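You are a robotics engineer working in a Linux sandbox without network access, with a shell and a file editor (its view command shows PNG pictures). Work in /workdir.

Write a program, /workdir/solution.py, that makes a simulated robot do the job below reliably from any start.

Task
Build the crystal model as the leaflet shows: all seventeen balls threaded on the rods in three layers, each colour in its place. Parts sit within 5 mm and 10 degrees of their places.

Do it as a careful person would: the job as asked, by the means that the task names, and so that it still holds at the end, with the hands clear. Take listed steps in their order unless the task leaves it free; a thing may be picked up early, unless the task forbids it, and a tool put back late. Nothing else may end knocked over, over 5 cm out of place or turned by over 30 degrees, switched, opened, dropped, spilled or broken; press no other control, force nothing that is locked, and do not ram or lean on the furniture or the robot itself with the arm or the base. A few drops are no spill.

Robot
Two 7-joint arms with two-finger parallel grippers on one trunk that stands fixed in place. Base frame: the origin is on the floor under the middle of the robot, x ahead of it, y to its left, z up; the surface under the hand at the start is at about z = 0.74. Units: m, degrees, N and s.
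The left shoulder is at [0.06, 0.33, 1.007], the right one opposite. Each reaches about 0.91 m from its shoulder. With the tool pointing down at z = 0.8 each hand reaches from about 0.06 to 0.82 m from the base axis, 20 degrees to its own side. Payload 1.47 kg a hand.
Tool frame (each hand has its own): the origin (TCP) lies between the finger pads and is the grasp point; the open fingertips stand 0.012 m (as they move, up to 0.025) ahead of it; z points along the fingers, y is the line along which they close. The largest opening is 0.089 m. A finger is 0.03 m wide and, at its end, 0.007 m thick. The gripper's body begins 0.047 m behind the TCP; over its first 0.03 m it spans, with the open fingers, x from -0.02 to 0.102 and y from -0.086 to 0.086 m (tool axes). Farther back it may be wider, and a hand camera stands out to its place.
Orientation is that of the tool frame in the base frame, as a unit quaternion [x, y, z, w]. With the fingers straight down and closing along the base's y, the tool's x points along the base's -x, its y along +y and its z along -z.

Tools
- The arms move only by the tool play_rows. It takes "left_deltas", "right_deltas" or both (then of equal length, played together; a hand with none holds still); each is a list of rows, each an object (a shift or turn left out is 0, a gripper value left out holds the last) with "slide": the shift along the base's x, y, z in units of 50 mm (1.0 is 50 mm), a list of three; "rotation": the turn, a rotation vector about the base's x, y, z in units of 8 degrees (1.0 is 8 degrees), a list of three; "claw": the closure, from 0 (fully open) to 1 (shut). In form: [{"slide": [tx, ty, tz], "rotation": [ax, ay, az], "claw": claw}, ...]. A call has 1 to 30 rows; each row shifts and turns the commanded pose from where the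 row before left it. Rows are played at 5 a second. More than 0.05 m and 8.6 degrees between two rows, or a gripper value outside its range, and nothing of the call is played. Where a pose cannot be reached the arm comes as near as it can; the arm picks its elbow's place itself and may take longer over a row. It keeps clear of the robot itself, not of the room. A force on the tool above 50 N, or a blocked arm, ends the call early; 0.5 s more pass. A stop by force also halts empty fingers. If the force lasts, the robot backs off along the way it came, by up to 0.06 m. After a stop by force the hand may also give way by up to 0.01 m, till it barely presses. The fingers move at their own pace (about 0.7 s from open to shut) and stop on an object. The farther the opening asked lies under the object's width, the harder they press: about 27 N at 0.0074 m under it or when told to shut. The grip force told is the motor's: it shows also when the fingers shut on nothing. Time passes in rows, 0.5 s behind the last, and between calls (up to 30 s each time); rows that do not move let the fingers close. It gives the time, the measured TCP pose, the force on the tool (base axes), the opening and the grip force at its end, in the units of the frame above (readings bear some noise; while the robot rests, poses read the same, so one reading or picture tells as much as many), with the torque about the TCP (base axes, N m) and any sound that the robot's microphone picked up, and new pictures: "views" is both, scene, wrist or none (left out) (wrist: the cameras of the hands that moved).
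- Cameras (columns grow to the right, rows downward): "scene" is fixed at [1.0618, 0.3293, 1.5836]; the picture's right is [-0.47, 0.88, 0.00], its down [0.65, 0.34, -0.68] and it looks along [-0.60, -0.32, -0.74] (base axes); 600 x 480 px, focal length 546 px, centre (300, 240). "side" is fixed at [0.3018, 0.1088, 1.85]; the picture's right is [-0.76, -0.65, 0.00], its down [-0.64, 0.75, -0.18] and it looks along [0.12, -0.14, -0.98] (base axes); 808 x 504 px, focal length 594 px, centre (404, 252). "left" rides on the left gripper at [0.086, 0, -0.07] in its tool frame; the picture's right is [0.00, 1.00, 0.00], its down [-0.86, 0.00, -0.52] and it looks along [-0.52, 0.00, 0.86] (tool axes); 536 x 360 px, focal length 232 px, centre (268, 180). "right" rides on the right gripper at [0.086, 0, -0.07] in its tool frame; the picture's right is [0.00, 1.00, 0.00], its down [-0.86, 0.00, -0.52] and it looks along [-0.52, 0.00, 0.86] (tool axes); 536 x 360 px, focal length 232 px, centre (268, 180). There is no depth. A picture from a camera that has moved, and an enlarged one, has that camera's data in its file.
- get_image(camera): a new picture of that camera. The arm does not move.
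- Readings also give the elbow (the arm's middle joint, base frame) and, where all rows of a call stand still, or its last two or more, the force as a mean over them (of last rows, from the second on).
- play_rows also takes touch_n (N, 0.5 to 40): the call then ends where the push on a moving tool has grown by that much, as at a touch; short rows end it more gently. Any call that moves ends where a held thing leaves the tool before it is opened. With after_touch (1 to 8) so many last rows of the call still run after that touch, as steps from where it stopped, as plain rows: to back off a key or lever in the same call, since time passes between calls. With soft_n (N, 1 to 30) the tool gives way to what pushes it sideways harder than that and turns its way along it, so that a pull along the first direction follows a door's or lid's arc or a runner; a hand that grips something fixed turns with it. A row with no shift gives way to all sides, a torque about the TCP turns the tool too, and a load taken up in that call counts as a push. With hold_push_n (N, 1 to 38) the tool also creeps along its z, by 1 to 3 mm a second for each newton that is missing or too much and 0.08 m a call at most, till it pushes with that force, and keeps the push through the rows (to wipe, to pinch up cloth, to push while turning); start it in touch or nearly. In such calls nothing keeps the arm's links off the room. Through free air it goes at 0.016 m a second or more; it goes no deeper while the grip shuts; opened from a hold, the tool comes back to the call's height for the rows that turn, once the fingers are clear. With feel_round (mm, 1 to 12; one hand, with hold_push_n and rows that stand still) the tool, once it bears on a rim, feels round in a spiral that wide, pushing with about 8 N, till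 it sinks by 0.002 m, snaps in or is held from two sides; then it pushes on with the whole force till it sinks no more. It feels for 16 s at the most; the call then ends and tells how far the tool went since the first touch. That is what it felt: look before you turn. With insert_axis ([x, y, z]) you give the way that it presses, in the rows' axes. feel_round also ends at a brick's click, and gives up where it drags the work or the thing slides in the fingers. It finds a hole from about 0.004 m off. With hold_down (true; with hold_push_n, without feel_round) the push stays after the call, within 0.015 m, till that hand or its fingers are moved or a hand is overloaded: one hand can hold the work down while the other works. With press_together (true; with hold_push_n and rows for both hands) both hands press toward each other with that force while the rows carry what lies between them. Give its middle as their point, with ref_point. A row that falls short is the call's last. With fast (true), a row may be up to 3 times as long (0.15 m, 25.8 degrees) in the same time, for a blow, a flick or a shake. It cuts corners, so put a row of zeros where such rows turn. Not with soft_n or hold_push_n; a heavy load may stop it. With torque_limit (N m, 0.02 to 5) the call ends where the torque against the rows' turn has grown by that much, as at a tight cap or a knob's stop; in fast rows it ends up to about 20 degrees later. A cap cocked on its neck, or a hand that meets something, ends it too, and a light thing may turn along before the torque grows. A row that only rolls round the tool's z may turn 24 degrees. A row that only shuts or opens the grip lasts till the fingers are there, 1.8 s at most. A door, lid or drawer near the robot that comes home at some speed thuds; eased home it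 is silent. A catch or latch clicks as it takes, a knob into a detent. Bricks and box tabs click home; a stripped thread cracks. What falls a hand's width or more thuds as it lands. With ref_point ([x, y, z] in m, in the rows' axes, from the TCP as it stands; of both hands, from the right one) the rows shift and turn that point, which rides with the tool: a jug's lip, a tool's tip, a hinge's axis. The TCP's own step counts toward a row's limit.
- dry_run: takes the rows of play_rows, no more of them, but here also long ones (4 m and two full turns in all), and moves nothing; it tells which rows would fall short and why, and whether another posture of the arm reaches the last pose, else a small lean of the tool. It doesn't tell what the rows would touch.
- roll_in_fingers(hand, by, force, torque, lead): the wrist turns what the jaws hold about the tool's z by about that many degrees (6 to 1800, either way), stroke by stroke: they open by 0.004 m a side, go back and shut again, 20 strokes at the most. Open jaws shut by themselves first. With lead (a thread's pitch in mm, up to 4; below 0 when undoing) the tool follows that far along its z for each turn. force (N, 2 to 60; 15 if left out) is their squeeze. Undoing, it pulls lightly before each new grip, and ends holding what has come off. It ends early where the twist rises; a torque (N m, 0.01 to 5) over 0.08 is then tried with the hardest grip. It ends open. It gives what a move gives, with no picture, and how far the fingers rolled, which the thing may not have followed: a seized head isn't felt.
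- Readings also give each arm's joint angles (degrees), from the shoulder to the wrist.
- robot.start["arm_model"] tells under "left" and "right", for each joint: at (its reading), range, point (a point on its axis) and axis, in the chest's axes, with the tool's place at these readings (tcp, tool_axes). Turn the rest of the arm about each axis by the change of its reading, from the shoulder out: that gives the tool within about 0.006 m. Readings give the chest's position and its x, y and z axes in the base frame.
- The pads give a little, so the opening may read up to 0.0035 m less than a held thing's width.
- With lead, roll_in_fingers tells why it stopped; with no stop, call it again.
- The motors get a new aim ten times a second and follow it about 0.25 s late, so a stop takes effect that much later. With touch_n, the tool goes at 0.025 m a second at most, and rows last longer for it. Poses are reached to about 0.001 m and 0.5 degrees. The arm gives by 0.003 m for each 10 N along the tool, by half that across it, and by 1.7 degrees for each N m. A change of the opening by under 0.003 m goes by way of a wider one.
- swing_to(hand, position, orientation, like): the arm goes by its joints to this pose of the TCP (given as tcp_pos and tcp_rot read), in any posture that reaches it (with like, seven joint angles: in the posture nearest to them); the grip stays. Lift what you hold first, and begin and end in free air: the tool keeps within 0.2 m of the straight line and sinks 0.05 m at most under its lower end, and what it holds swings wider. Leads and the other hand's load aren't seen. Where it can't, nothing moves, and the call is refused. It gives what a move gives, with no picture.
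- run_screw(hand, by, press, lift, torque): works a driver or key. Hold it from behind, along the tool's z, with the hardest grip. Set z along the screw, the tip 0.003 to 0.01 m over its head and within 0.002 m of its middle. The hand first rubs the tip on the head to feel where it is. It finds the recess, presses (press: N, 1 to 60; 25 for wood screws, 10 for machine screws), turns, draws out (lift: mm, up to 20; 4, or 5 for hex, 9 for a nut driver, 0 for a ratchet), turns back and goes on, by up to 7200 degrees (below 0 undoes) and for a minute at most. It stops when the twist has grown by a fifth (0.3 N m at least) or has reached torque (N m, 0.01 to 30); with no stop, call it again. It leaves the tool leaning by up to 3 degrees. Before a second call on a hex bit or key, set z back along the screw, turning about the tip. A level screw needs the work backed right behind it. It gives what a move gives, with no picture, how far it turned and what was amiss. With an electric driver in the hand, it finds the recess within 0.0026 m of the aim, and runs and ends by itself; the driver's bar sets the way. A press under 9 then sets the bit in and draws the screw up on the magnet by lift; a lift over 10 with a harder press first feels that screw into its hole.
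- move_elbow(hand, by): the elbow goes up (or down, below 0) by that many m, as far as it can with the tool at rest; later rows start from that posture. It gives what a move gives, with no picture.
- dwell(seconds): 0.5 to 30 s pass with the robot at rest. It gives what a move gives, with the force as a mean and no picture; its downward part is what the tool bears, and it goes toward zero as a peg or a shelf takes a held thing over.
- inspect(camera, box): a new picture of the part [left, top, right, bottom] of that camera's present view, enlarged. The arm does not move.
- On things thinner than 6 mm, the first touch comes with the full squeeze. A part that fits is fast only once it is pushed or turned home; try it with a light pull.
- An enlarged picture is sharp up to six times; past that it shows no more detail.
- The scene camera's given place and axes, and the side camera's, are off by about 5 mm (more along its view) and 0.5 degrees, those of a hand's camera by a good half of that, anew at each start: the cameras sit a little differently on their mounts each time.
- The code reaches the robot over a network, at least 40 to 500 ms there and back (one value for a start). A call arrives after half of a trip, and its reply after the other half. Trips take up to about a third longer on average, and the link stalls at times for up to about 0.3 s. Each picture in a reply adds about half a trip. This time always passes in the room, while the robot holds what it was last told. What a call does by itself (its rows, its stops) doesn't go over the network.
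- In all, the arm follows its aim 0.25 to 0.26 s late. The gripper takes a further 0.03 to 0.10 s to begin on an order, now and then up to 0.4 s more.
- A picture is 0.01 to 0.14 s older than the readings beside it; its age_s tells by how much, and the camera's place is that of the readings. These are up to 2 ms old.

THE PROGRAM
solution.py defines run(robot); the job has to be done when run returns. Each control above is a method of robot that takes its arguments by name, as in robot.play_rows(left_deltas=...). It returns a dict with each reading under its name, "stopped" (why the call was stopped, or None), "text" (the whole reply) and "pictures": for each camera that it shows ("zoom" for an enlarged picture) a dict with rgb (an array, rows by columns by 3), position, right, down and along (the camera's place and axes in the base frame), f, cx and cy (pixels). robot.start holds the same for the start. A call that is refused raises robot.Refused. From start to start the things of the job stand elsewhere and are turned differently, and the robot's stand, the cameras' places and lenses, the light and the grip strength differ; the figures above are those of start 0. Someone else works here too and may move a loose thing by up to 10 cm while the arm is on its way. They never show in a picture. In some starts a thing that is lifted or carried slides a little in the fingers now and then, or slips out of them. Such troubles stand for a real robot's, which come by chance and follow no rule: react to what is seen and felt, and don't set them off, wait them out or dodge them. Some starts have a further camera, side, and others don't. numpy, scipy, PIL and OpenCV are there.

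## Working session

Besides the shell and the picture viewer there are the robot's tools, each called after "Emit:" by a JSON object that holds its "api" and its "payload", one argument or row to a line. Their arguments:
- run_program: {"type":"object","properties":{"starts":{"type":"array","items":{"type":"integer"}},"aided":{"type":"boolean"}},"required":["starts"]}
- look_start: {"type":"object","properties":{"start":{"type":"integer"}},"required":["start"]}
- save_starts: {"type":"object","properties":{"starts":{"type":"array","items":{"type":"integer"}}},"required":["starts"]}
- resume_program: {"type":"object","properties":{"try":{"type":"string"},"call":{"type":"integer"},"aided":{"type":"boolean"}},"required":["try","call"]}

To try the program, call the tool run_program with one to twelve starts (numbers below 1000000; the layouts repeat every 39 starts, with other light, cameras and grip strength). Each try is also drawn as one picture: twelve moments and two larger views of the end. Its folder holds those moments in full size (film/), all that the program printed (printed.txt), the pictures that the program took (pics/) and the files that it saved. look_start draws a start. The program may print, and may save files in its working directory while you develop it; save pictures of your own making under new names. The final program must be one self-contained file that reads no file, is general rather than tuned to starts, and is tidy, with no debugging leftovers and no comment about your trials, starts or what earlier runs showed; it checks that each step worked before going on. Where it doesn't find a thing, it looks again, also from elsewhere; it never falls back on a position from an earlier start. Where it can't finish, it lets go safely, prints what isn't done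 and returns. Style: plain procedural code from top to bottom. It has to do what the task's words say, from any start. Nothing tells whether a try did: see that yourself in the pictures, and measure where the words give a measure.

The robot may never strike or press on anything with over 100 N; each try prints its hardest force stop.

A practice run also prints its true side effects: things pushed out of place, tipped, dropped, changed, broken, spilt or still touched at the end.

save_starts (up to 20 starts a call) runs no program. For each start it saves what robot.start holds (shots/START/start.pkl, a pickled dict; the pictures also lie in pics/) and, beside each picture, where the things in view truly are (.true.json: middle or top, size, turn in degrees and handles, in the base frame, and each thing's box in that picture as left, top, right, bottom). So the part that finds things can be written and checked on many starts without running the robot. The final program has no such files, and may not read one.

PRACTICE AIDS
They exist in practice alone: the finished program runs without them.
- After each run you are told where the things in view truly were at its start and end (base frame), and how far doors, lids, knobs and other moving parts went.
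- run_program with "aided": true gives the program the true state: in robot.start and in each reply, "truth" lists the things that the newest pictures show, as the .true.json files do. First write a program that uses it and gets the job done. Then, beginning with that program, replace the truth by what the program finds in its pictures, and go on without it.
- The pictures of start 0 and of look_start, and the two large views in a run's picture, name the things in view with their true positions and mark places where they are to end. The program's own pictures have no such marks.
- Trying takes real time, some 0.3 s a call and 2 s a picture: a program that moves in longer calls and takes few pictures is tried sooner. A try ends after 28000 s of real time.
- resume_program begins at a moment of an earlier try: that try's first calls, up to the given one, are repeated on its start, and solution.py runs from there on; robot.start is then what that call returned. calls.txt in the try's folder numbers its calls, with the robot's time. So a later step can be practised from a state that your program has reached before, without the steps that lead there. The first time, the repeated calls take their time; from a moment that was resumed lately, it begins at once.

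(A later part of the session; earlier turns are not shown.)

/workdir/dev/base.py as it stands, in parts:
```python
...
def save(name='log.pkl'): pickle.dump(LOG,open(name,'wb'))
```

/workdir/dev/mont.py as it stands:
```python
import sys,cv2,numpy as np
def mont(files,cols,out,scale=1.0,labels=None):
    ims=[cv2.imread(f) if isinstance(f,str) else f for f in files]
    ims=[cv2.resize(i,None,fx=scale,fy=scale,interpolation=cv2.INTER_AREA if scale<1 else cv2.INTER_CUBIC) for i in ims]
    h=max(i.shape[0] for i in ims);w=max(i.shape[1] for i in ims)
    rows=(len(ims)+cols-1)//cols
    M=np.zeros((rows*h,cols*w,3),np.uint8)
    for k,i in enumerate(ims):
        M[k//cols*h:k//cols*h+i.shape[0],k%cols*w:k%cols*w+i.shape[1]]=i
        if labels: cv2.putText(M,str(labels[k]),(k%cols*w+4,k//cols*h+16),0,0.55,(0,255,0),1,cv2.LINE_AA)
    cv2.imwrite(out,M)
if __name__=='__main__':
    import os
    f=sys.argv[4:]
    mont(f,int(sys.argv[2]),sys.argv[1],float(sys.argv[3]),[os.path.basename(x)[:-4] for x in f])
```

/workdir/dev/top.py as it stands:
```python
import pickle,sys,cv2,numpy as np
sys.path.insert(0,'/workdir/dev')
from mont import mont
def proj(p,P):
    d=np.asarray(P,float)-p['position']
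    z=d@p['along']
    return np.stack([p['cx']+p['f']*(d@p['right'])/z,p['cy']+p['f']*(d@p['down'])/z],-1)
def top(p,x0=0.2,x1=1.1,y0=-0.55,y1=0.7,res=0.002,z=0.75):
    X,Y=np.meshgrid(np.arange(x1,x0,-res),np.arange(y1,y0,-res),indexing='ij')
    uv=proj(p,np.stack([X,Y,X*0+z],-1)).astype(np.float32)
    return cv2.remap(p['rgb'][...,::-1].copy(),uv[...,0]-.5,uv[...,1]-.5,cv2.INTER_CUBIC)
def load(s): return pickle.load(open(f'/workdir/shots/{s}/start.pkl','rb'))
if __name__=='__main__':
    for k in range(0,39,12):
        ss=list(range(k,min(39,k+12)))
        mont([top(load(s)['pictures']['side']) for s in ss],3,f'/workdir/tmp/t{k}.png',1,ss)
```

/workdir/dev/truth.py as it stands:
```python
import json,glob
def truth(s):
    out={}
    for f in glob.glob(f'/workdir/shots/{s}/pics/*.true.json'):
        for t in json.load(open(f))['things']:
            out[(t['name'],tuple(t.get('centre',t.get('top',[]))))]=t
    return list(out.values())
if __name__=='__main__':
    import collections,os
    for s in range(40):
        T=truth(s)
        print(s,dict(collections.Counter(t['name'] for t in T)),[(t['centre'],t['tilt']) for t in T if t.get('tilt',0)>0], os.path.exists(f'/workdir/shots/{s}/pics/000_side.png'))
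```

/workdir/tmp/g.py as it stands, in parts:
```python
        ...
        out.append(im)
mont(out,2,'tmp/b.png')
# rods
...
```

View /workdir/tmp/a.png

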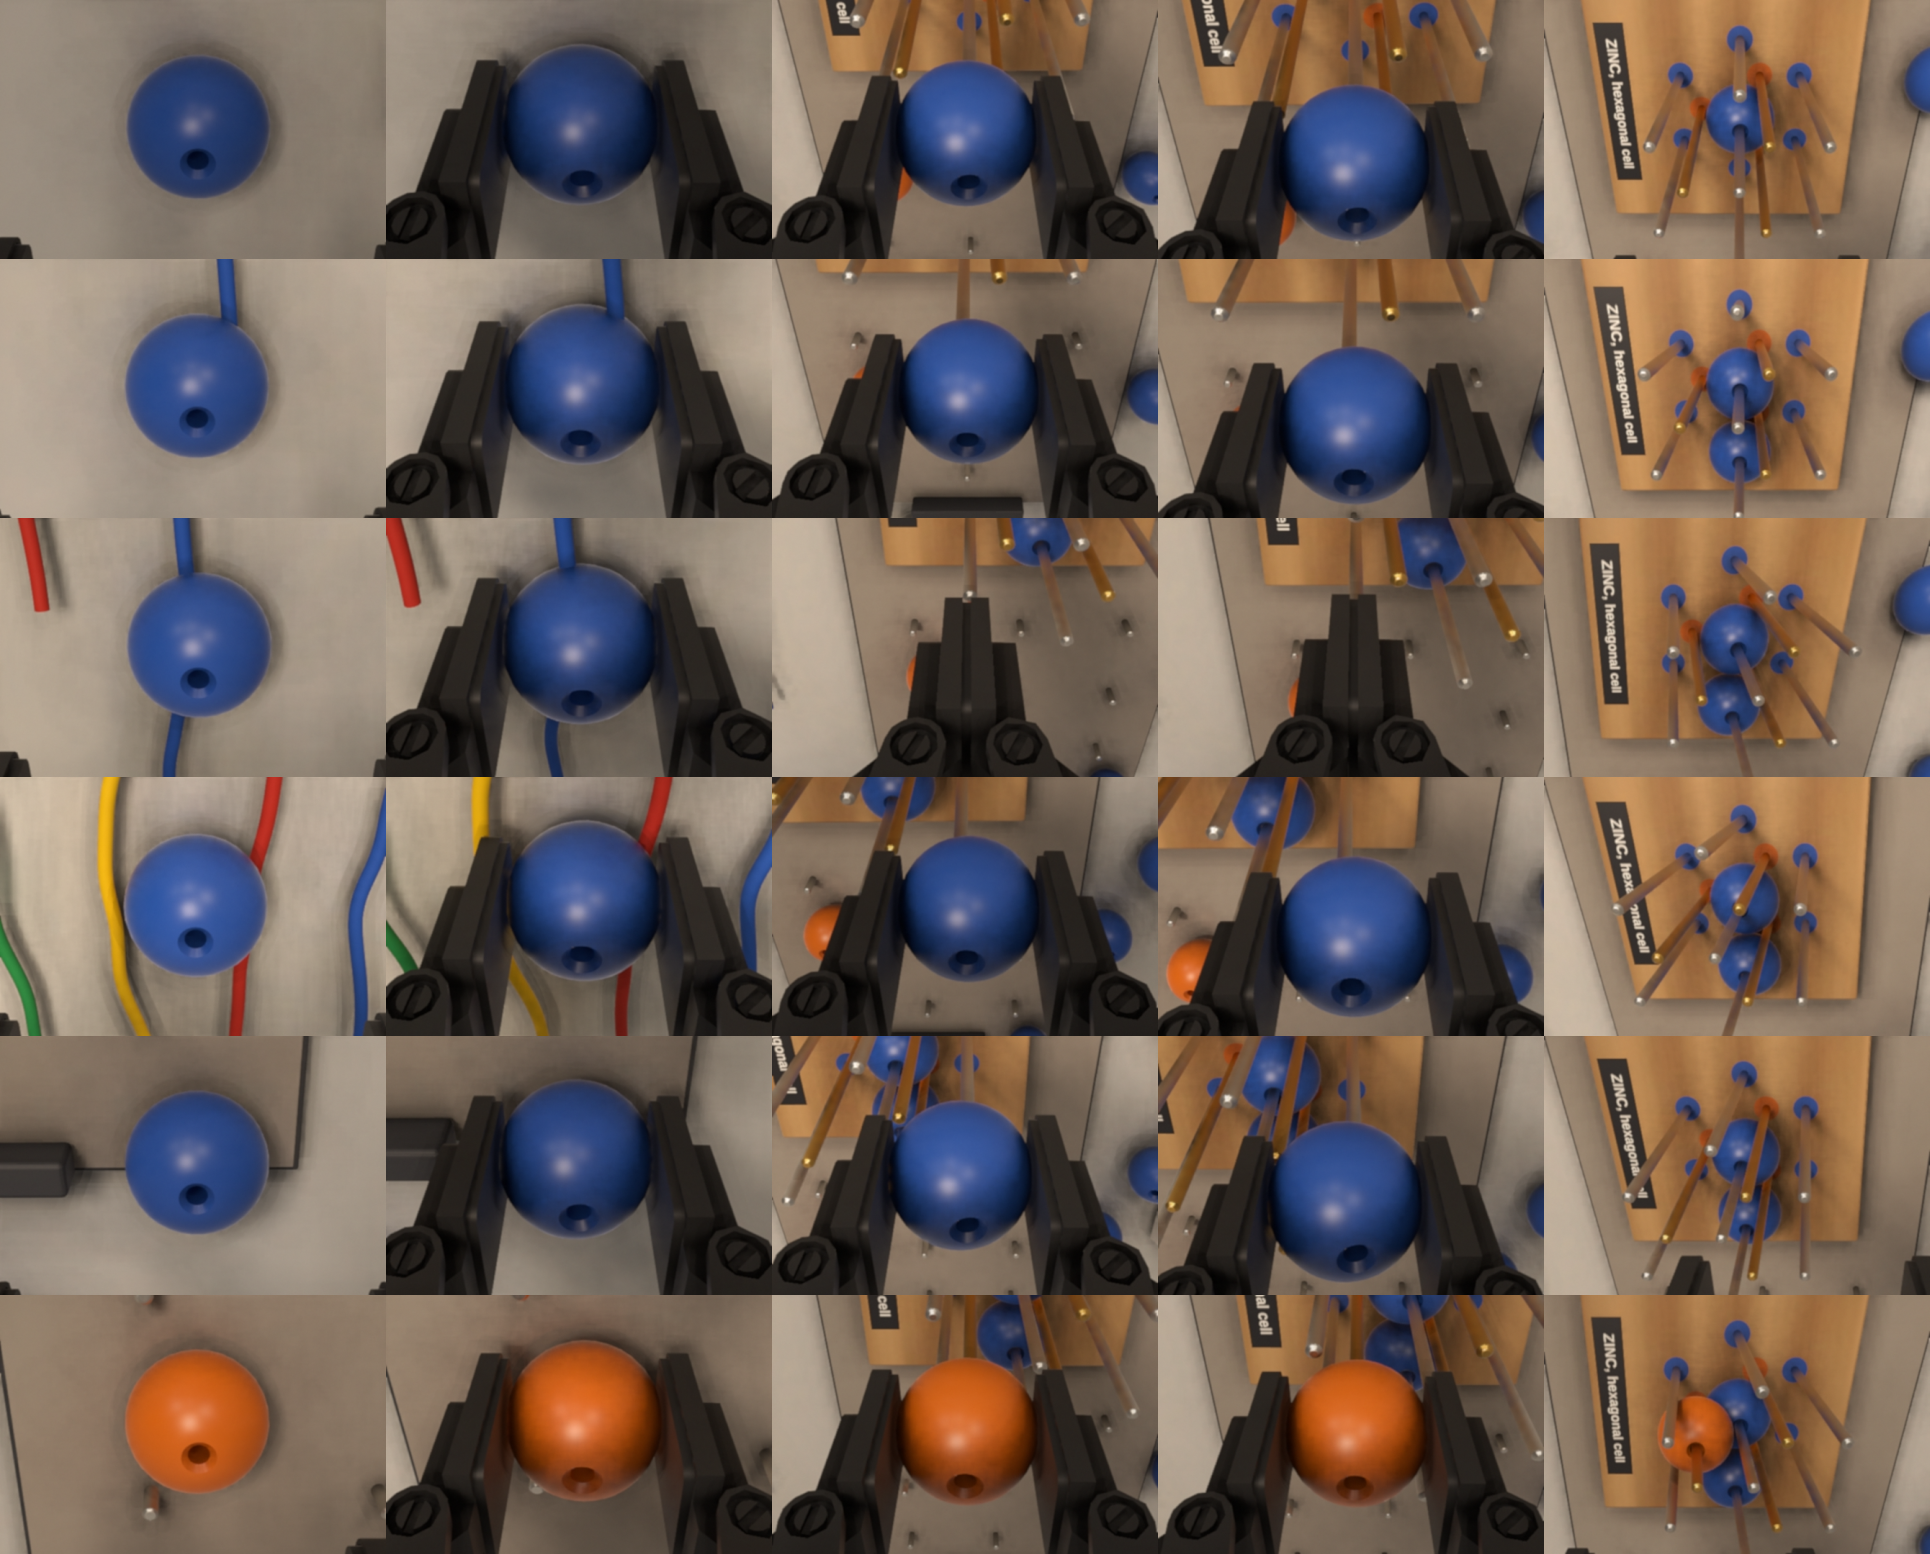

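View /workdir/runs/006_start0/film.png

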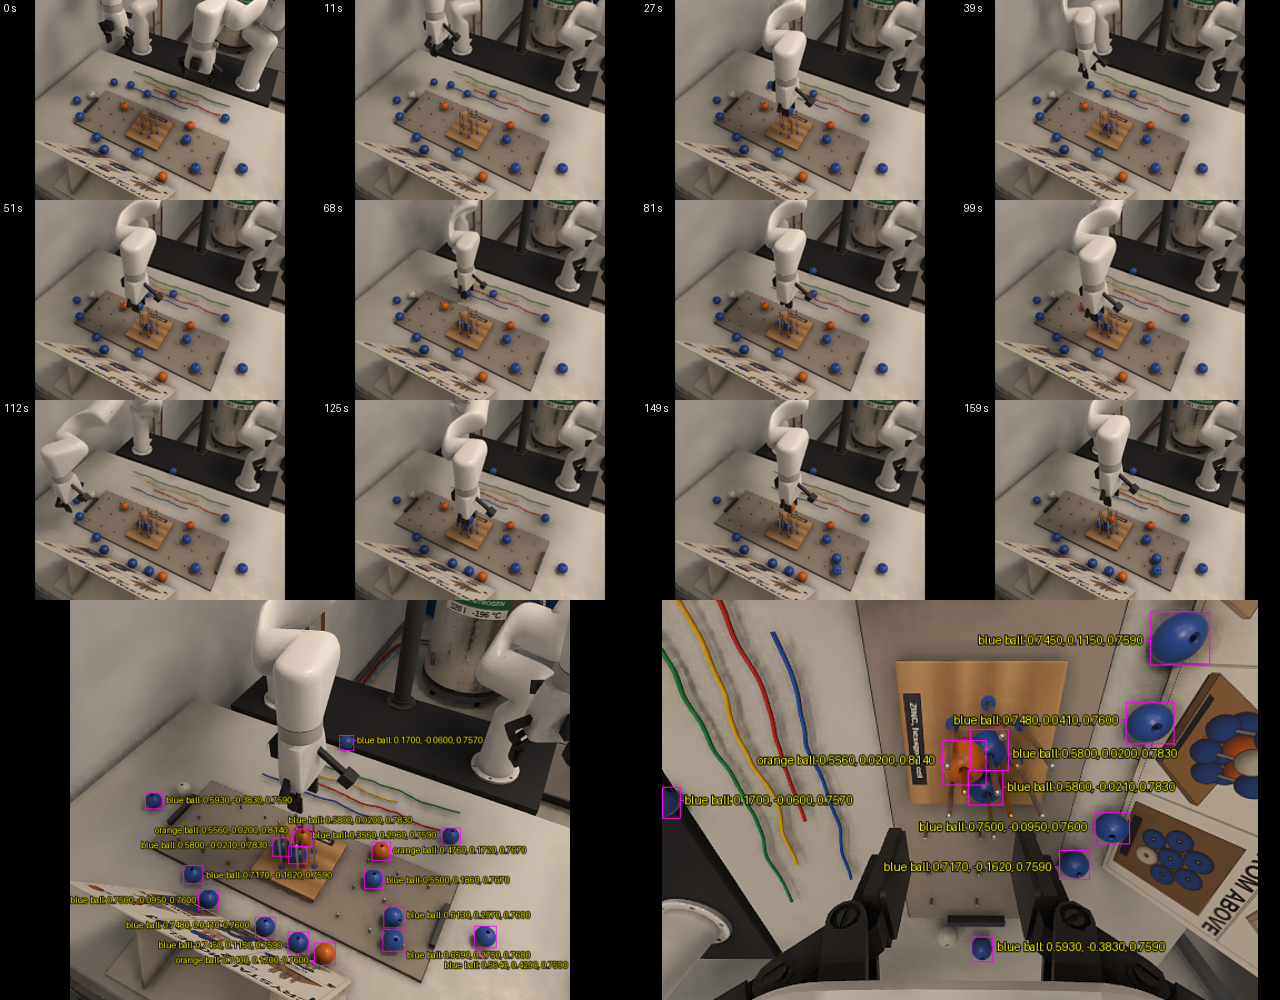

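```bash
cd /workdir; grep -n "left the tool" runs/006_start0/printed.txt; sed -n 52,62p runs/006_start0/calls.txt; grep -n "stopped in row" runs/006_start0/printed.txt | head -1; python3 - <<'E'
import sys,cv2,numpy as np
sys.path.insert(0,'dev')
from top import *
from scipy import ndimage as ni
# base centre in every layout from the fixed cameras
ang=np.radians([90,30,-30,-90,-150,150]);U=np.vstack([[0,0],np.c_[np.cos(ang),np.sin(ang)]])*0.041
out=[]
for s in range(39):
    P=load(s)['pictures'];acc=0
    for c in('side','scene','left','right'):
        t=top(P[c],z=0.7634,res=0.002).astype(np.float32)+1
        wood=((t[...,2]/t[...,0]>1.75)&(t[...,1]/t[...,2]>0.55)&(t[...,2]>50)).astype(np.float32)
        acc=acc+ni.uniform_filter(wood,79)
    i,j=np.unravel_index(np.argmax(acc[180:330]),acc[180:330].shape)
    out.append((1.1-(i+180)*0.002,0.7-j*0.002))
out=np.array(out);np.save('tmp/bases.npy',out)
print([(s,*o.round(2).tolist()) for s,o in enumerate(out)])
from truth import truth
B=np.array([[*(np.array(t['centre'][:2])-out[s]),*t['centre'][:2],s] for s in range(39) for t in truth(s)])
print(B.min(0),B.max(0))
d=np.minimum(np.hypot(B[:,2]-0.06,B[:,3]-0.33),np.hypot(B[:,2]-0.06,B[:,3]+0.33))
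print(np.c_[B[np.argsort(-d)[:16],2:],np.sort(-d)[:16]].round(3).tolist())
E
```

```text
60:right go [0.5438 0.0016 0.915 ] err mm [ 2.8  0.1 -2.1] deg [ 0.08  0.4  -0.4 ] stopped in row 5 (right hand): the held thing left the tool; the commanded pose is now the measured one [67.8, 32.5, -43.1, 90.8, 23.9, 66.5, -70.2] t 74.8 w 0.0
52 59.4 s play_rows
53 60.5 s play_rows
54 60.7 s inspect
55 62.8 s play_rows
56 63.9 s play_rows
57 64.1 s inspect
58 65.4 s play_rows
59 66.3 s play_rows
60 67.2 s play_rows
61 68.0 s play_rows
62 69.0 s play_rows
24:right go [0.5793 0.0201 0.895 ] err mm [ 0.1 -0.8 10.9] deg [ 0.32 -0.32 -0.32] stopped in row 6 (right hand): the force on the tool changed by as much as was asked; the commanded pose now lies on the row's line, as far along as the tool got [59.6, 38.3, -36.2, 80.5, 23.3, 68.3, -68.9] t 32.7 w 0.0397
[(0, 0.57, 0.02), (1, 0.62, -0.08), (2, 0.57, -0.03), (3, 0.58, -0.08), (4, 0.62, -0.03), (5, 0.62, -0.03), (6, 0.57, -0.08), (7, 0.57, -0.07), (8, 0.56, 0.02), (9, 0.62, -0.03), (10, 0.57, 0.02), (11, 0.57, 0.02), (12, 0.57, -0.03), (13, 0.57, -0.08), (14, 0.57, 0.07), (15, 0.57, 0.03), (16, 0.62, -0.03), (17, 0.62, -0.03), (18, 0.57, 0.02), (19, 0.62, 0.08), (20, 0.62, 0.02), (21, 0.57, -0.03), (22, 0.57, -0.18), (23, 0.57, -0.03), (24, 0.62, 0.07), (25, 0.67, -0.08), (26, 0.57, 0.02), (27, 0.57, 0.02), (28, 0.57, 0.02), (29, 0.58, 0.02), (30, 0.57, 0.07), (31, 0.57, 0.12), (32, 0.57, -0.08), (33, 0.57, 0.12), (34, 0.57, 0.07), (35, 0.57, -0.08), (36, 0.57, 0.07), (37, 0.57, -0.03), (38, 0.62, 0.07)]
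[-0.287 -0.465  0.287 -0.557  0.   ] [ 0.284  0.516  0.902  0.638 38.   ]
[[0.902, 0.261, 20.0, -0.845], [0.792, -0.004, 4.0, -0.801], [0.85, 0.249, 25.0, -0.794], [0.792, -0.027, 9.0, -0.792], [0.788, -0.037, 20.0, -0.785], [0.777, -0.012, 5.0, -0.784], [0.837, 0.229, 17.0, -0.784], [0.788, -0.041, 19.0, -0.783], [0.831, 0.273, 8.0, -0.773], [0.803, 0.129, 5.0, -0.77], [0.829, -0.34, 25.0, -0.769], [0.812, 0.196, 9.0, -0.764], [0.818, 0.406, 24.0, -0.762], [0.82, 0.286, 15.0, -0.761], [0.81, 0.219, 4.0, -0.758], [0.747, 0.01, 23.0, -0.758]]
```

```bash
cd /workdir; cat > dev/p1_vision.py <<'E'
# ---------------------------------------------------------------- pictures

def unit(v):
    v = np.asarray(v, float)
    return v / np.linalg.norm(v, axis=-1, keepdims=True)


def across(axis):
    """Two unit vectors square to each other and to the axis (or to each of many axes)."""
    first = unit(np.cross(axis, [0.61, 0.79, 0.02]))
    return first, np.cross(axis, first)


def circle(n):
    angle = np.arange(n) * 2 * np.pi / n
    return np.stack([np.cos(angle), np.sin(angle)], 1)


def camera(picture, mount=np.zeros(6)):
    """A picture with its camera's pose, corrected by the mount's shift and turn (camera axes)."""
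    axes = np.stack([picture["right"], picture["down"], picture["along"]], 1)
    return {"rgb": picture["rgb"], "eye": picture["position"] + axes @ mount[:3],
            "axes": axes @ Rotation.from_rotvec(mount[3:]).as_matrix(),
            "f": picture["f"], "centre": np.array([picture["cx"], picture["cy"]]) - 0.5}


def project(cam, points):
    local = (points - cam["eye"]) @ cam["axes"]
    return cam["centre"] + cam["f"] * local[..., :2] / np.maximum(local[..., 2:], 1e-3)


def in_picture(cam, points, border=0):
    pixel = project(cam, points)
    return ((pixel >= border) & (pixel < np.array(cam["rgb"].shape[1::-1]) - border)).all(-1)


def sample(image, pixels):
    """The image's values at a grid of pixels (rows by columns by 2)."""
    return cv2.remap(image, pixels.astype(np.float32), None, cv2.INTER_LINEAR, borderMode=cv2.BORDER_REPLICATE)


def smoothed(cam, sigma=0.8):
    return cv2.GaussianBlur(cam["rgb"].astype(np.float32), (0, 0), sigma)


def tints(rgb):
    """How blue, how orange and how wood-brown each colour is, from 0 to 1."""
    red, green, blue = np.moveaxis(rgb + 4.0, -1, 0)
    warm = np.log(red / blue)
    redness = np.log(red / green)
    is_blue = np.clip((-warm - 0.25) / 0.3, 0, 1) * np.clip((np.log(blue / green) - 0.1) / 0.15, 0, 1)
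    is_orange = np.clip((warm - 0.7) / 0.3, 0, 1) * np.clip((redness - 0.45) / 0.15, 0, 1)
    is_wood = np.clip((warm - 0.45) / 0.2, 0, 1) * (1 - is_orange)
    return {"blue": is_blue, "orange": is_orange, "wood": is_wood}


def fit_ring(edges, radii, slack, stretch):
    """Fits a circle to edge strengths given along spokes (spokes by radii; radius 1 is the expected one).

    Its middle may lie slack off, its radius stretch. Gives the shift, the radius and the share of spokes that agree.
    """
    spokes = circle(len(edges))
    step = radii[1] - radii[0]
    strong = np.sqrt(np.maximum(edges, 0) / (np.percentile(edges.max(1), 60) + 1e-9)).clip(0, 1)
    shifts = np.arange(-slack, slack + 1e-9, 2 * step)
    trials = np.stack(np.meshgrid(shifts, shifts, 1 + np.arange(-stretch, stretch + 1e-9, step)), -1).reshape(-1, 3)

    def curve(ring):
        along = ring[..., :2] @ spokes.T
        aside = (ring[..., :2] ** 2).sum(-1, keepdims=True) - along ** 2
        return along + np.sqrt(ring[..., 2:] ** 2 - aside)

    rows = np.arange(len(edges))
    index = np.rint((curve(trials) - radii[0]) / step).astype(int).clip(0, len(radii) - 1)
    ring = trials[np.argmax(strong[rows, index].sum(1))]
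    for reach in (3.5, 2.5):
        near = np.abs(radii - curve(ring)[:, None]) < reach * step
        peak = np.where(near, edges, -np.inf).argmax(1).clip(1, len(radii) - 2)
        before, top, after = edges[rows, peak - 1], edges[rows, peak], edges[rows, peak + 1]
        good = (top > before) & (top >= after) & (strong[rows, peak] > 0.35)
        if good.sum() < 8:
            return ring[:2], ring[2], 0.0
        found = radii[peak] + step * 0.5 * (after - before) / np.maximum(2 * top - before - after, 1e-9)
        ring = least_squares(lambda x: np.append((curve(x) - found)[good], (x[2] - 1) * 0.3 * step / max(stretch, 1e-3)),
                             ring, loss="cauchy", f_scale=0.5 * step).x
    return ring[:2], ring[2], np.mean(good & (np.abs(curve(ring) - found) < 1.2 * step))


def fit_ball(cam, guess, slack=0.25, stretch=0.1):
    """The middle of the ball near the guess, from its outline, and the share of the outline that was seen."""
    image = smoothed(cam)
    middle = np.array(guess, float)
    for slack, stretch in ((slack, stretch), (0.04, 0.04)):
        distance = np.linalg.norm(middle - cam["eye"])
        ray = (middle - cam["eye"]) / distance
        spread = np.tan(np.arcsin(RADIUS / distance))
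        sides = np.array(across(ray)) * spread
        step = np.clip(0.45 / (spread * cam["f"]), 0.008 if slack < 0.1 else 0.02, 0.04)
        radii = 1 + step * np.arange(-int((1.5 * slack + stretch) / step) - 5, int((1.5 * slack + stretch) / step) + 6)
        colours = sample(image, project(cam, cam["eye"] + ray + (circle(72) @ sides)[:, None] * radii[:, None]))
        edges = np.linalg.norm(np.gradient(colours, axis=1), axis=2) / np.sqrt(colours.mean(2) + 20)
        shift, size, share = fit_ring(edges, radii, slack, stretch)
        middle = cam["eye"] + unit(ray + shift @ sides) * RADIUS / np.sin(np.arctan(spread * size))
    return middle, share


def ball_colour(cam, middle):
    """The colour of the ball at this place, or None if it has none of the three."""
    sides = np.array(across(unit(middle - cam["eye"]))) * RADIUS
    colours = sample(smoothed(cam), project(cam, middle + (circle(16) @ sides)[:, None] * np.array([[0.3], [0.55], [0.8]])))
    tint = {name: value.mean() for name, value in tints(colours).items()}
    for name in ("blue", "orange"):
        if tint[name] > 0.5:
            return name
    pale = sum(tint.values()) < 0.45 and np.percentile(colours.mean(2), 30) > 0.5 * np.median(cam["rgb"][::8, ::8])
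    return "white" if pale else None


def find_bore(cam, middle):
    """The direction from the ball's middle to the mouth of its bore, and how plainly that mouth shows."""
    image = np.log(smoothed(cam).max(2) + 8)
    facing = unit(cam["eye"] - middle)
    limit = RADIUS / np.linalg.norm(cam["eye"] - middle)

    def around(axis, reach, step):
        offsets = np.arange(-reach, reach + 1e-9, step)
        grid = np.stack(np.meshgrid(offsets, offsets), -1).reshape(-1, 2)
        angle = np.linalg.norm(grid, axis=1, keepdims=True)
        return np.cos(angle) * axis + np.sinc(angle / np.pi) * grid @ np.array(across(axis))

    def ring(axes, radius, count):
        first, second = across(axes)
        spokes = circle(count)
        normals = (np.sqrt(1 - (radius / RADIUS) ** 2) * axes[:, None]
                   + radius / RADIUS * (first[:, None] * spokes[:, :1] + second[:, None] * spokes[:, 1:]))
        return sample(image, project(cam, middle + RADIUS * normals)), normals @ facing > limit + 0.08

    axes = around(facing, 1.3, 0.04)
    axes = axes[axes @ facing > limit + 0.22]
    outer, seen = ring(axes, MOUTH + 0.0015, 16)
    inner = np.hstack([ring(axes, radius, 8)[0] for radius in (0.001, 0.0025, 0.0035)])
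    contrast = np.percentile(np.where(seen, outer, np.inf), 15, axis=1) - inner.mean(1)
    axes = around(axes[np.argmax(contrast)], 0.12, 0.008)
    outer, seen = ring(axes, MOUTH + 0.0004, 40)
    drop = np.clip(outer - ring(axes, MOUTH - 0.0004, 40)[0], -0.05, 0.15)
    return axes[np.argmax((drop * seen).sum(1))], contrast.max()


def spot_balls(cam, height, low, high):
    """All balls that the picture shows lying at about this height between two corners (x, y)."""
    grid = np.stack(np.meshgrid(np.arange(low[0], high[0], 0.003), np.arange(low[1], high[1], 0.003), [height],
                                indexing="ij"), -1)[:, :, 0]
    shown = in_picture(cam, grid, 6)
    if not shown.any():
        return []
    image = smoothed(cam, 1.0)
    slopes = np.stack([cv2.Sobel(image, cv2.CV_32F, *order, scale=0.125) for order in ((1, 0), (0, 1))], -1)
    energy = (slopes ** 2).sum((2, 3))
    doubled = np.stack([(slopes[..., 0] ** 2 - slopes[..., 1] ** 2).sum(2), 2 * (slopes[..., 0] * slopes[..., 1]).sum(2)], -1)
    doubled /= (energy + 3 * np.median(energy) + 0.3)[..., None]
    middles = grid[shown]
    pixels = project(cam, middles)
    first, second = (project(cam, middles + RADIUS * side) - project(cam, middles - RADIUS * side)
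                     for side in across(unit(middles - cam["eye"])))
    roundness = np.zeros(shown.shape, np.float32)
    spot = np.zeros(shown.shape + (2,), np.float32)
    for cos, sin in circle(24):
        spot[shown] = pixels + 0.5 * (cos * first + sin * second)
        tangent = unit(cos * second - sin * first)
        normal = np.stack([tangent[:, 1] ** 2 - tangent[:, 0] ** 2, -2 * tangent[:, 0] * tangent[:, 1]], 1)
        roundness[shown] += (sample(doubled, spot)[shown] * normal).sum(1) / 24
    peaks = np.argwhere((roundness > 0.3) & (roundness == cv2.dilate(roundness, np.ones((11, 11)))))
    balls = []
    for row, column in peaks:
        middle, share = fit_ball(cam, grid[row, column], 0.2, 0.12)
        colour = ball_colour(cam, middle)
        if colour and share > 0.55:
            balls.append({"middle": middle, "colour": colour, "share": share, "round": roundness[row, column]})
    return balls
E
cat > dev/hdr.py <<'E'
import cv2, numpy as np, json, glob, pickle, sys, time
from scipy.optimize import least_squares
from scipy.spatial.transform import Rotation
sys.path.insert(0,'/workdir/dev')
from mont import mont
from truth import truth
RADIUS=0.02; MOUTH=0.005
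def loadpic(f):
    p={k:(np.array(v) if isinstance(v,list) else v) for k,v in json.load(open(f[:-4]+'.json')).items()}
    p['rgb']=cv2.imread(f)[...,::-1].copy(); return p
def start(s): return pickle.load(open(f'/workdir/shots/{s}/start.pkl','rb'))
E
cat > tmp/t1.py <<'E'
exec(open('dev/hdr.py').read()); exec(open('dev/p1_vision.py').read())
L=pickle.load(open('runs/006_start0/log.pkl','rb')); mount=np.load('tmp/cal0.npy')[7:]
out=[]
for l in L:
    if l['tag']=='after' or l['S']['right_gripper_width']<0.01: continue
    cam=camera(l['pic'],mount); p=np.array(l['S']['right_tcp_pos']);M=Rotation.from_quat(l['S']['right_tcp_rot']).as_matrix()
    g=p+M@[0,0,0.09 if l['tag']=='hover' else 0.016]
    t=time.time();m,sh=fit_ball(cam,g);t1=time.time();a,c=find_bore(cam,m);t2=time.time()
    print(l['tag'],(m*1000).round(1),(M.T@(m-p)*1000).round(1),round(sh,2),ball_colour(cam,m),np.degrees(M.T@a)[:2].round(1),round(c,2),round(t1-t,2),round(t2-t1,2))
    im=cv2.resize(cam['rgb'][...,::-1],None,fx=3,fy=3,interpolation=cv2.INTER_CUBIC)
    for q in project(cam,m+a*np.sqrt(RADIUS**2-MOUTH**2)+MOUTH*circle(16)@np.array(across(a))): cv2.circle(im,tuple(np.rint(q*3+1).astype(int)),1,(0,255,0),-1)
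    q=np.rint(project(cam,m+a*RADIUS)*3).astype(int); out.append(cv2.getRectSubPix(im,(260,220),tuple(map(float,q))))
mont(out,7,'tmp/a.png')
E
python3 tmp/t1.py
```

```text
hover [ 398.4 -300.3  755.9] [-2.9 -2.5 91.9] 1.0 blue [0.2 0.4] 0.54 0.05 0.04
grip [ 397.6 -298.3  758.7] [-0.7 -1.  17.3] 0.89 blue [23.7 51.5] 0.32 0.06 0.04
above [578.1  19.4 897.2] [-1.3 -0.9 18.1] 0.9 blue [24.8 51.4] 0.39 0.02 0.03
in [578.3  18.5 888.4] [-1.  -1.  17.5] 0.86 blue [ 12.4 -48.7] 0.47 0.03 0.03
hover [ 373.7 -210.2  755.9] [-2.5  1.1 96.5] 0.94 blue [ 0.2 -0. ] 0.52 0.02 0.04
grip [ 374.2 -208.8  758.5] [-0.4 -1.  17.6] 0.86 blue [ -4.7 -45.5] 0.26 0.02 0.04
above [581.1 -21.8 896.9] [-0.8 -0.8 17.5] 0.93 blue [  3.2 -49.9] 0.46 0.02 0.03
in [581.1 -21.9 889.6] [-0.5 -0.9 17.4] 0.96 blue [  5.2 -50.6] 0.49 0.02 0.04
hover [ 389.2 -101.1  755.8] [-4.1 -2.3 91.5] 0.89 blue [-0.5 -0.1] 0.54 0.02 0.04
grip [389.1 -99.5 758.4] [-0.4 -0.7 16.7] 0.81 blue [-0.7 47.2] 0.3 0.02 0.03
hover [329.7  15.1 755.2] [-4.4 -0.  93.1] 0.69 blue [-0.5 -0.1] 0.57 0.02 0.03
grip [331.3  18.1 758.9] [-0.1 -0.6 17.2] 0.64 blue [-1.7 -1.8] 0.31 0.02 0.03
above [6.175e+02 1.000e-01 8.979e+02] [-0.5 -1.1 17.4] 0.97 blue [  8.2 -47.3] 0.52 0.02 0.03
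in [617.6   1.8 890.2] [-0.6 -0.8 17.5] 0.93 blue [ 13.8 -48.8] 0.47 0.02 0.03
hover [ 667.5 -296.5  766.2] [-0.7 -0.3 92.8] 0.75 blue [-0.4 -0.5] 0.58 0.02 0.03
grip [ 665.8 -296.4  766.8] [-0.1 -0.9 16.6] 0.85 blue [  6.5 -46. ] 0.5 0.02 0.03
above [612.1  44.7 900.5] [ 0.1 -1.1 16.1] 0.85 blue [25.1 50.8] 0.43 0.02 0.03
in [611.7  45.  891.4] [ 0.7 -0.9 15.1] 0.83 blue [23.6 51.8] 0.44 0.02 0.03
hover [ 518.1 -149.2  767.3] [ 0.2  5.8 89.4] 0.96 orange [-0.4  0.3] 0.49 0.02 0.04
grip [ 518.9 -148.7  767.5] [-0.4 -1.  16.1] 0.79 orange [ 0.9 48.2] 0.3 0.02 0.03
above [554.6  19.8 898.6] [-1.2 -0.9 16.9] 0.88 orange [22.6 51.3] 0.42 0.02 0.03
in [555.6  19.  879.2] [-1.6 -1.  16.7] 0.68 orange [ 14.5 -52.2] 0.45 0.02 0.03
```

View /workdir/tmp/a.png

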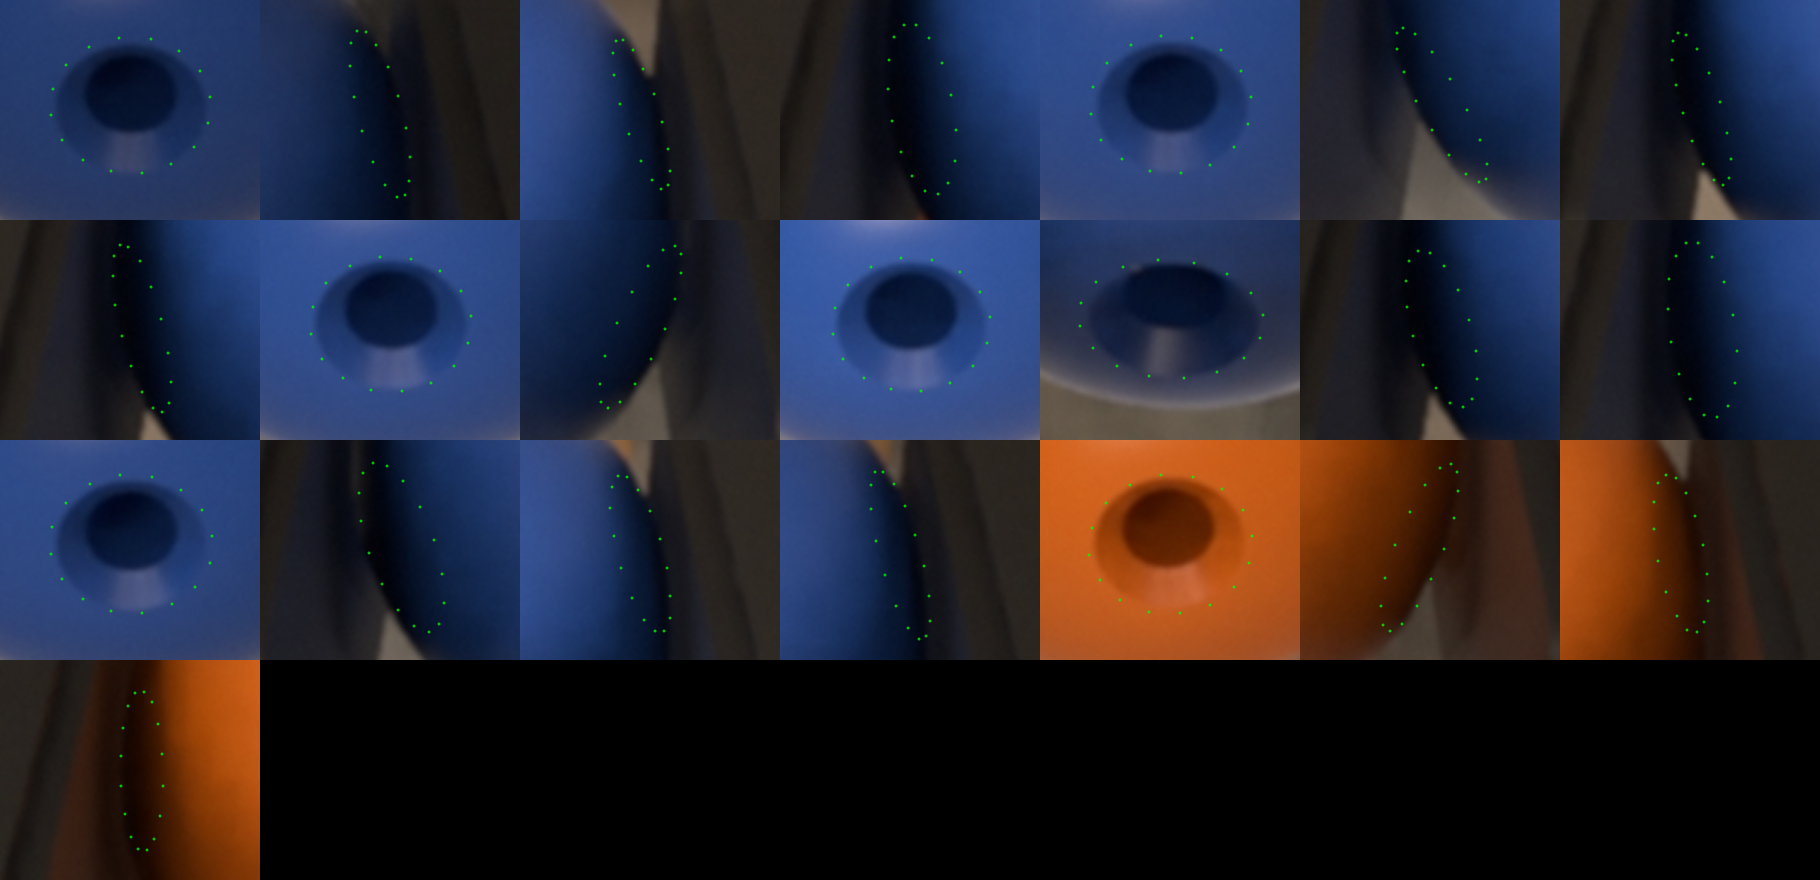

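```bash
cd /workdir; cat > tmp/t2.py <<'E'
exec(open('dev/hdr.py').read()); exec(open('dev/p1_vision.py').read())
L=pickle.load(open('runs/006_start0/log.pkl','rb')); mount=np.load('tmp/cal0.npy')[7:]
out=[]
for k in [0,1,2,7,15,17,22,25,27]:
    l=L[k]
    cam=camera(l['pic'],mount); p=np.array(l['S']['right_tcp_pos']);M=Rotation.from_quat(l['S']['right_tcp_rot']).as_matrix()
    g=p+M@[0,0,0.09 if l['tag']=='hover' else 0.016]
    m,sh=fit_ball(cam,g)
    d=np.linalg.norm(m-cam['eye']);ray=(m-cam['eye'])/d;sp=np.tan(np.arcsin(RADIUS/d))
    radii=np.arange(0.85,1.15,0.002)
    im=cv2.remap(cam['rgb'],project(cam,cam['eye']+ray+(circle(1400)@np.array(across(ray))*sp)[:,None]*radii[:,None]).astype(np.float32),None,cv2.INTER_CUBIC)
    im=np.ascontiguousarray(im.transpose(1,0,2)[...,::-1]); im=(255*(im/255.)**0.8).astype(np.uint8)
    im[75,::14]=(0,255,0); im[85,::14]=(0,0,255)
    out.append(im)
mont(out,1,'tmp/a.png')
E
python3 tmp/t2.py
```

```text
(no output)
```

View /workdir/tmp/a.png

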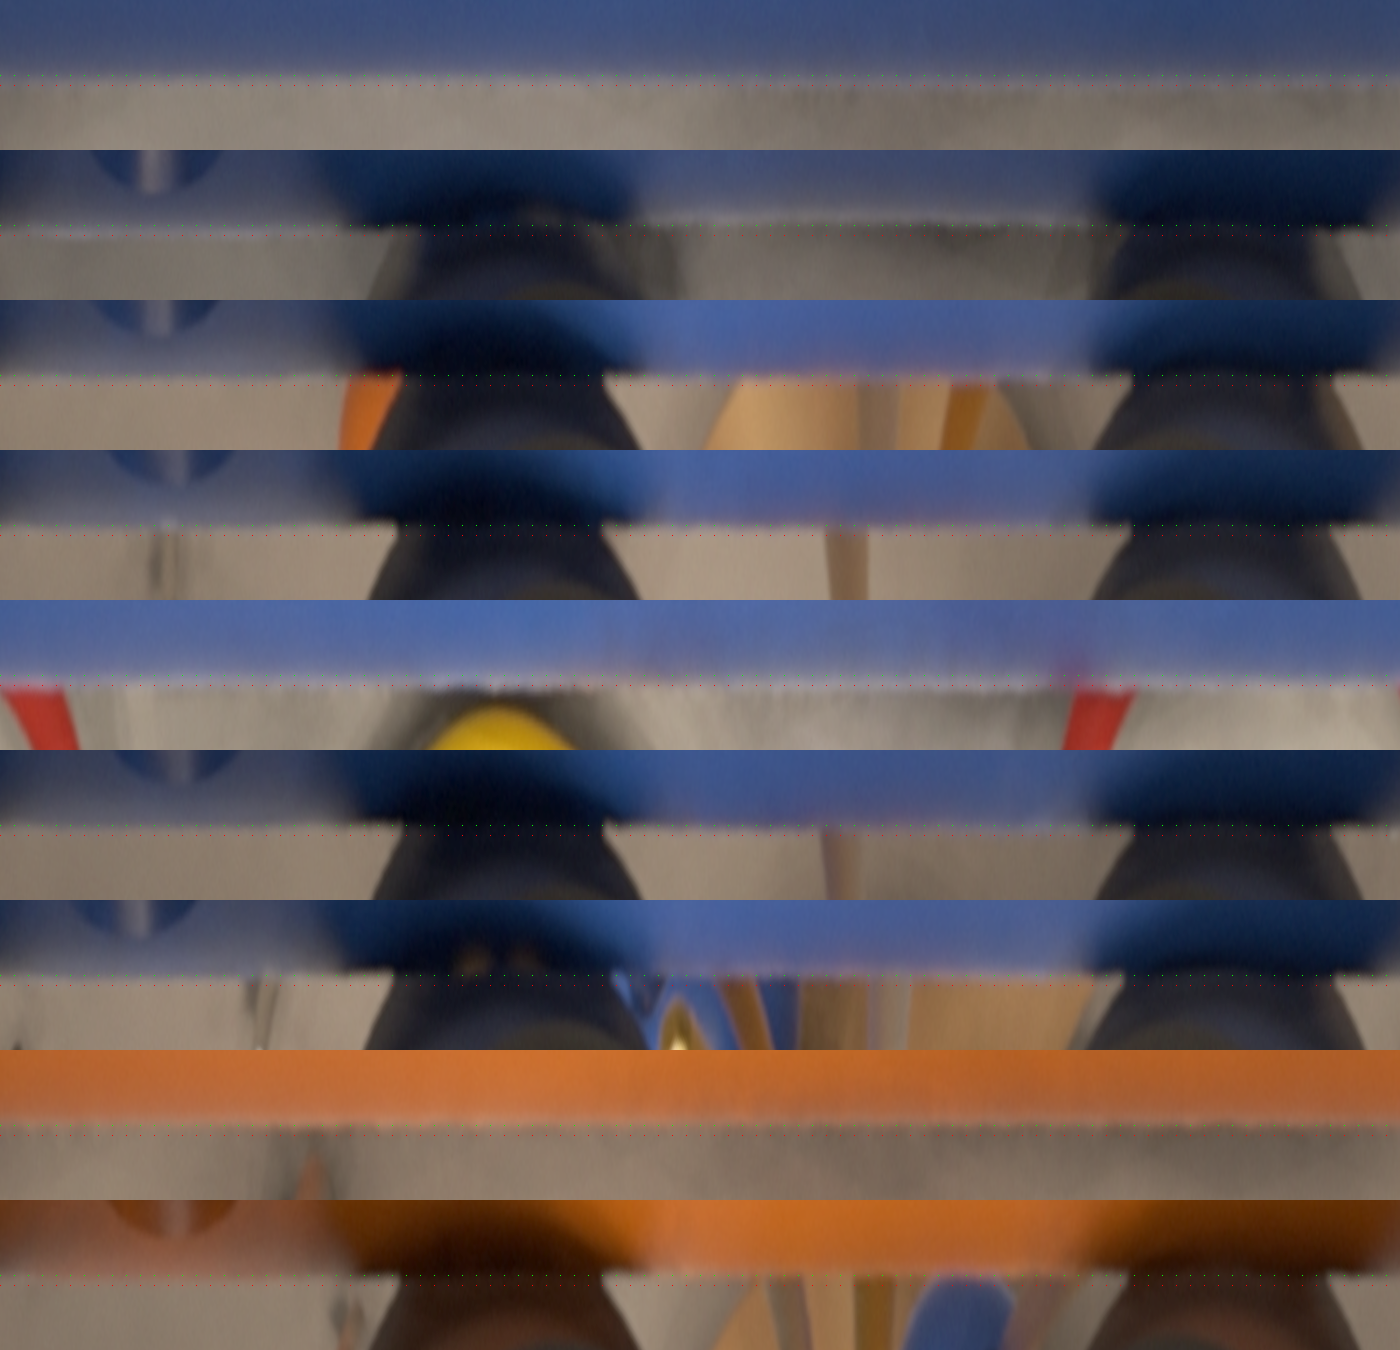

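```bash
cd /workdir; python3 - <<'E'
s=open('dev/p1_vision.py').read()
a=s.index('def find_bore'); b=s.index('def spot_balls')
s=s[:a]+'''def find_bore(cam, middle):
    """The direction from the ball's middle to the mouth of its bore, and how plainly that mouth shows (up to 1)."""
    image = np.log(smoothed(cam).max(2) + 8)
    facing = unit(cam["eye"] - middle)
    horizon = RADIUS / np.linalg.norm(cam["eye"] - middle)
    best, plainness = facing, 0.0
    for reach, step, gap in ((1.3, 0.035, 0.0006), (0.08, 0.006, 0.0003)):
        offsets = np.arange(-reach, reach + 1e-9, step)
        grid = np.stack(np.meshgrid(offsets, offsets), -1).reshape(-1, 2)
        angle = np.linalg.norm(grid, axis=1, keepdims=True)
        axes = np.cos(angle) * best + np.sinc(angle / np.pi) * grid @ np.array(across(best))
        axes = axes[axes @ facing > horizon + 0.2]
        spokes = circle(24) @ np.stack(across(axes), 1)
        score = 0
        for radius, level, full in BORE_EDGES:
            outer, inner = (sample(image, project(cam, middle + level * axes[:, None] + (radius + side) * spokes))
                            for side in (gap, -gap))
            score = score + np.clip((outer - inner) / full, -1, 1).mean(1) / len(BORE_EDGES)
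        best, plainness = axes[np.argmax(score)], max(plainness, score.max())
    return best, plainness


'''+s[b:]
open('dev/p1_vision.py','w').write(s)
E
echo "BORE_EDGES=((0.0046,0.01946,0.12),(0.003,0.0179,0.2))" >> dev/hdr.py
cat > tmp/t1.py <<'E'
exec(open('dev/hdr.py').read()); exec(open('dev/p1_vision.py').read())
L=pickle.load(open('runs/006_start0/log.pkl','rb')); mount=np.load('tmp/cal0.npy')[7:]
out=[]
for l in L:
    if l['tag']=='after' or l['S']['right_gripper_width']<0.01: continue
    cam=camera(l['pic'],mount); p=np.array(l['S']['right_tcp_pos']);M=Rotation.from_quat(l['S']['right_tcp_rot']).as_matrix()
    g=p+M@[0,0,0.09 if l['tag']=='hover' else 0.016]
    t=time.time();m,sh=fit_ball(cam,g)
    if l['tag']=='hover':
        z=0.7595 if m[2]<0.762 else 0.7675
        m=cam['eye']+(m-cam['eye'])*(z-cam['eye'][2])/(m-cam['eye'])[2]
    t1=time.time();a,c=find_bore(cam,m);t2=time.time()
    print(l['tag'],(m*1000).round(1),(M.T@(m-p)*1000).round(1),round(sh,2),ball_colour(cam,m),np.degrees(M.T@a)[:2].round(1),round(c,2),round(t2-t1,2))
    im=cv2.resize(cam['rgb'][...,::-1],None,fx=3,fy=3,interpolation=cv2.INTER_CUBIC)
    for r,lv,_ in BORE_EDGES:
      for q in project(cam,m+a*lv+r*circle(16)@np.array(across(a))): cv2.circle(im,tuple(np.rint(q*3+1).astype(int)),1,(0,255,0),-1)
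    q=np.rint(project(cam,m+a*RADIUS)*3).astype(int); out.append(cv2.getRectSubPix(im,(230,180),tuple(map(float,q))))
mont(out,8,'tmp/a.png')
E
python3 tmp/t1.py
cat > tmp/t3.py <<'E'
exec(open('dev/hdr.py').read()); exec(open('dev/p1_vision.py').read())
bases=np.load('tmp/bases.npy');ims=[];lab=[]
import collections
C=collections.Counter()
for s in range(39):
    P=start(s)['pictures'];T=truth(s);TC=np.array([t['centre'] for t in T]);wh=[]
    for c in P:
        cam=camera(P[c]);t=time.time()
        B=spot_balls(cam,0.763,(0.15,-0.7),(1.0,0.8));C['time',c]+=time.time()-t
        for b in B:
            m=b['middle'];q=cam['eye']+(m-cam['eye'])*(0.763-cam['eye'][2])/(m-cam['eye'])[2]
            d=np.linalg.norm(TC-q,axis=1);k=d.argmin();ratio=np.linalg.norm(m-cam['eye'])/np.linalg.norm(q-cam['eye'])
            if d[k]<0.025 and T[k]['name'].startswith(b['colour']): C['ok',c]+=1
            else:
                C['other',c,b['colour']]+=1
                r=2.2*RADIUS*cam['f']/np.linalg.norm(m-cam['eye'])
                ims.append(cv2.resize(cv2.getRectSubPix(cam['rgb'][...,::-1].copy(),(int(2*r),int(2*r)),tuple(map(float,project(cam,m)))),(110,110),interpolation=cv2.INTER_CUBIC))
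                cv2.putText(ims[-1],'%.2f %.2f %.2f'%(b['share'],b['round'],ratio),(0,105),0,0.38,(0,255,255))
                lab.append(f"{s}{c[:2]} {b['colour'][0]}")
        C['true',c]+=len(json.load(open(f'shots/{s}/pics/000_{c}.true.json'))['things'])
print(C,len(ims));mont(ims[:238],17,'tmp/b.png',1,lab)
E
python3 tmp/t3.py
```

```text
hover [ 398.4 -298.4  759.5] [-1.  -2.4 88.3] 1.0 blue [1.5 0.3] 0.89 0.06
grip [ 397.6 -298.3  758.7] [-0.7 -1.  17.3] 0.89 blue [-2.   1.8] 0.9 0.05
above [578.1  19.4 897.2] [-1.3 -0.9 18.1] 0.9 blue [-0.3  2.2] 0.89 0.04
in [578.3  18.5 888.4] [-1.  -1.  17.5] 0.86 blue [-0.8  2.3] 0.87 0.04
hover [ 373.7 -208.2  759.5] [-0.6  1.1 92.9] 0.94 blue [1.3 0.1] 0.88 0.04
grip [ 374.2 -208.8  758.5] [-0.4 -1.  17.6] 0.86 blue [-1.9 -1.1] 0.88 0.04
above [581.1 -21.8 896.9] [-0.8 -0.8 17.5] 0.93 blue [-0.5 -1. ] 0.96 0.04
in [581.1 -21.9 889.6] [-0.5 -0.9 17.4] 0.96 blue [ 0.5 -0.7] 0.93 0.04
hover [389.3 -99.1 759.5] [-2.1 -2.2 87.8] 0.89 blue [ 1.2 -0.1] 0.85 0.04
grip [389.1 -99.5 758.4] [-0.4 -0.7 16.7] 0.81 blue [-2.3  1.2] 0.89 0.04
hover [329.7  17.5 759.5] [-2.  -0.  88.8] 0.69 blue [ 1.3 -0.1] 0.88 0.04
grip [331.3  18.1 758.9] [-0.1 -0.6 17.2] 0.64 blue [-1.  -1.1] 0.93 0.04
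above [6.175e+02 1.000e-01 8.979e+02] [-0.5 -1.1 17.4] 0.97 blue [-0.3 -1.3] 0.96 0.04
in [617.6   1.8 890.2] [-0.6 -0.8 17.5] 0.93 blue [ 3.1 -1.6] 0.88 0.04
hover [ 667.5 -295.9  767.5] [-0.  -0.3 91.5] 0.75 blue [ 0.7 -0.7] 0.86 0.04
grip [ 665.8 -296.4  766.8] [-0.1 -0.9 16.6] 0.85 blue [-1.  2.] 0.82 0.04
above [612.1  44.7 900.5] [ 0.1 -1.1 16.1] 0.85 blue [-0.4  6.4] 0.91 0.04
in [611.7  45.  891.4] [ 0.7 -0.9 15.1] 0.83 blue [1.1 7.2] 0.85 0.04
hover [ 518.1 -149.1  767.5] [ 0.3  5.8 89.2] 0.96 orange [ 1.2 -0.3] 0.87 0.04
grip [ 518.9 -148.7  767.5] [-0.4 -1.  16.1] 0.79 orange [ 0.2 -1.2] 0.85 0.04
above [554.6  19.8 898.6] [-1.2 -0.9 16.9] 0.88 orange [-0.8 -1.3] 0.99 0.04
in [555.6  19.  879.2] [-1.6 -1.  16.7] 0.68 orange [-0.4 -1.2] 0.95 0.04
Still running in the background as job /tmp/bash_jobs.1000/753c1825d773 (pid 1649).<string>:71: RuntimeWarning: invalid value encountered in sqrt
```

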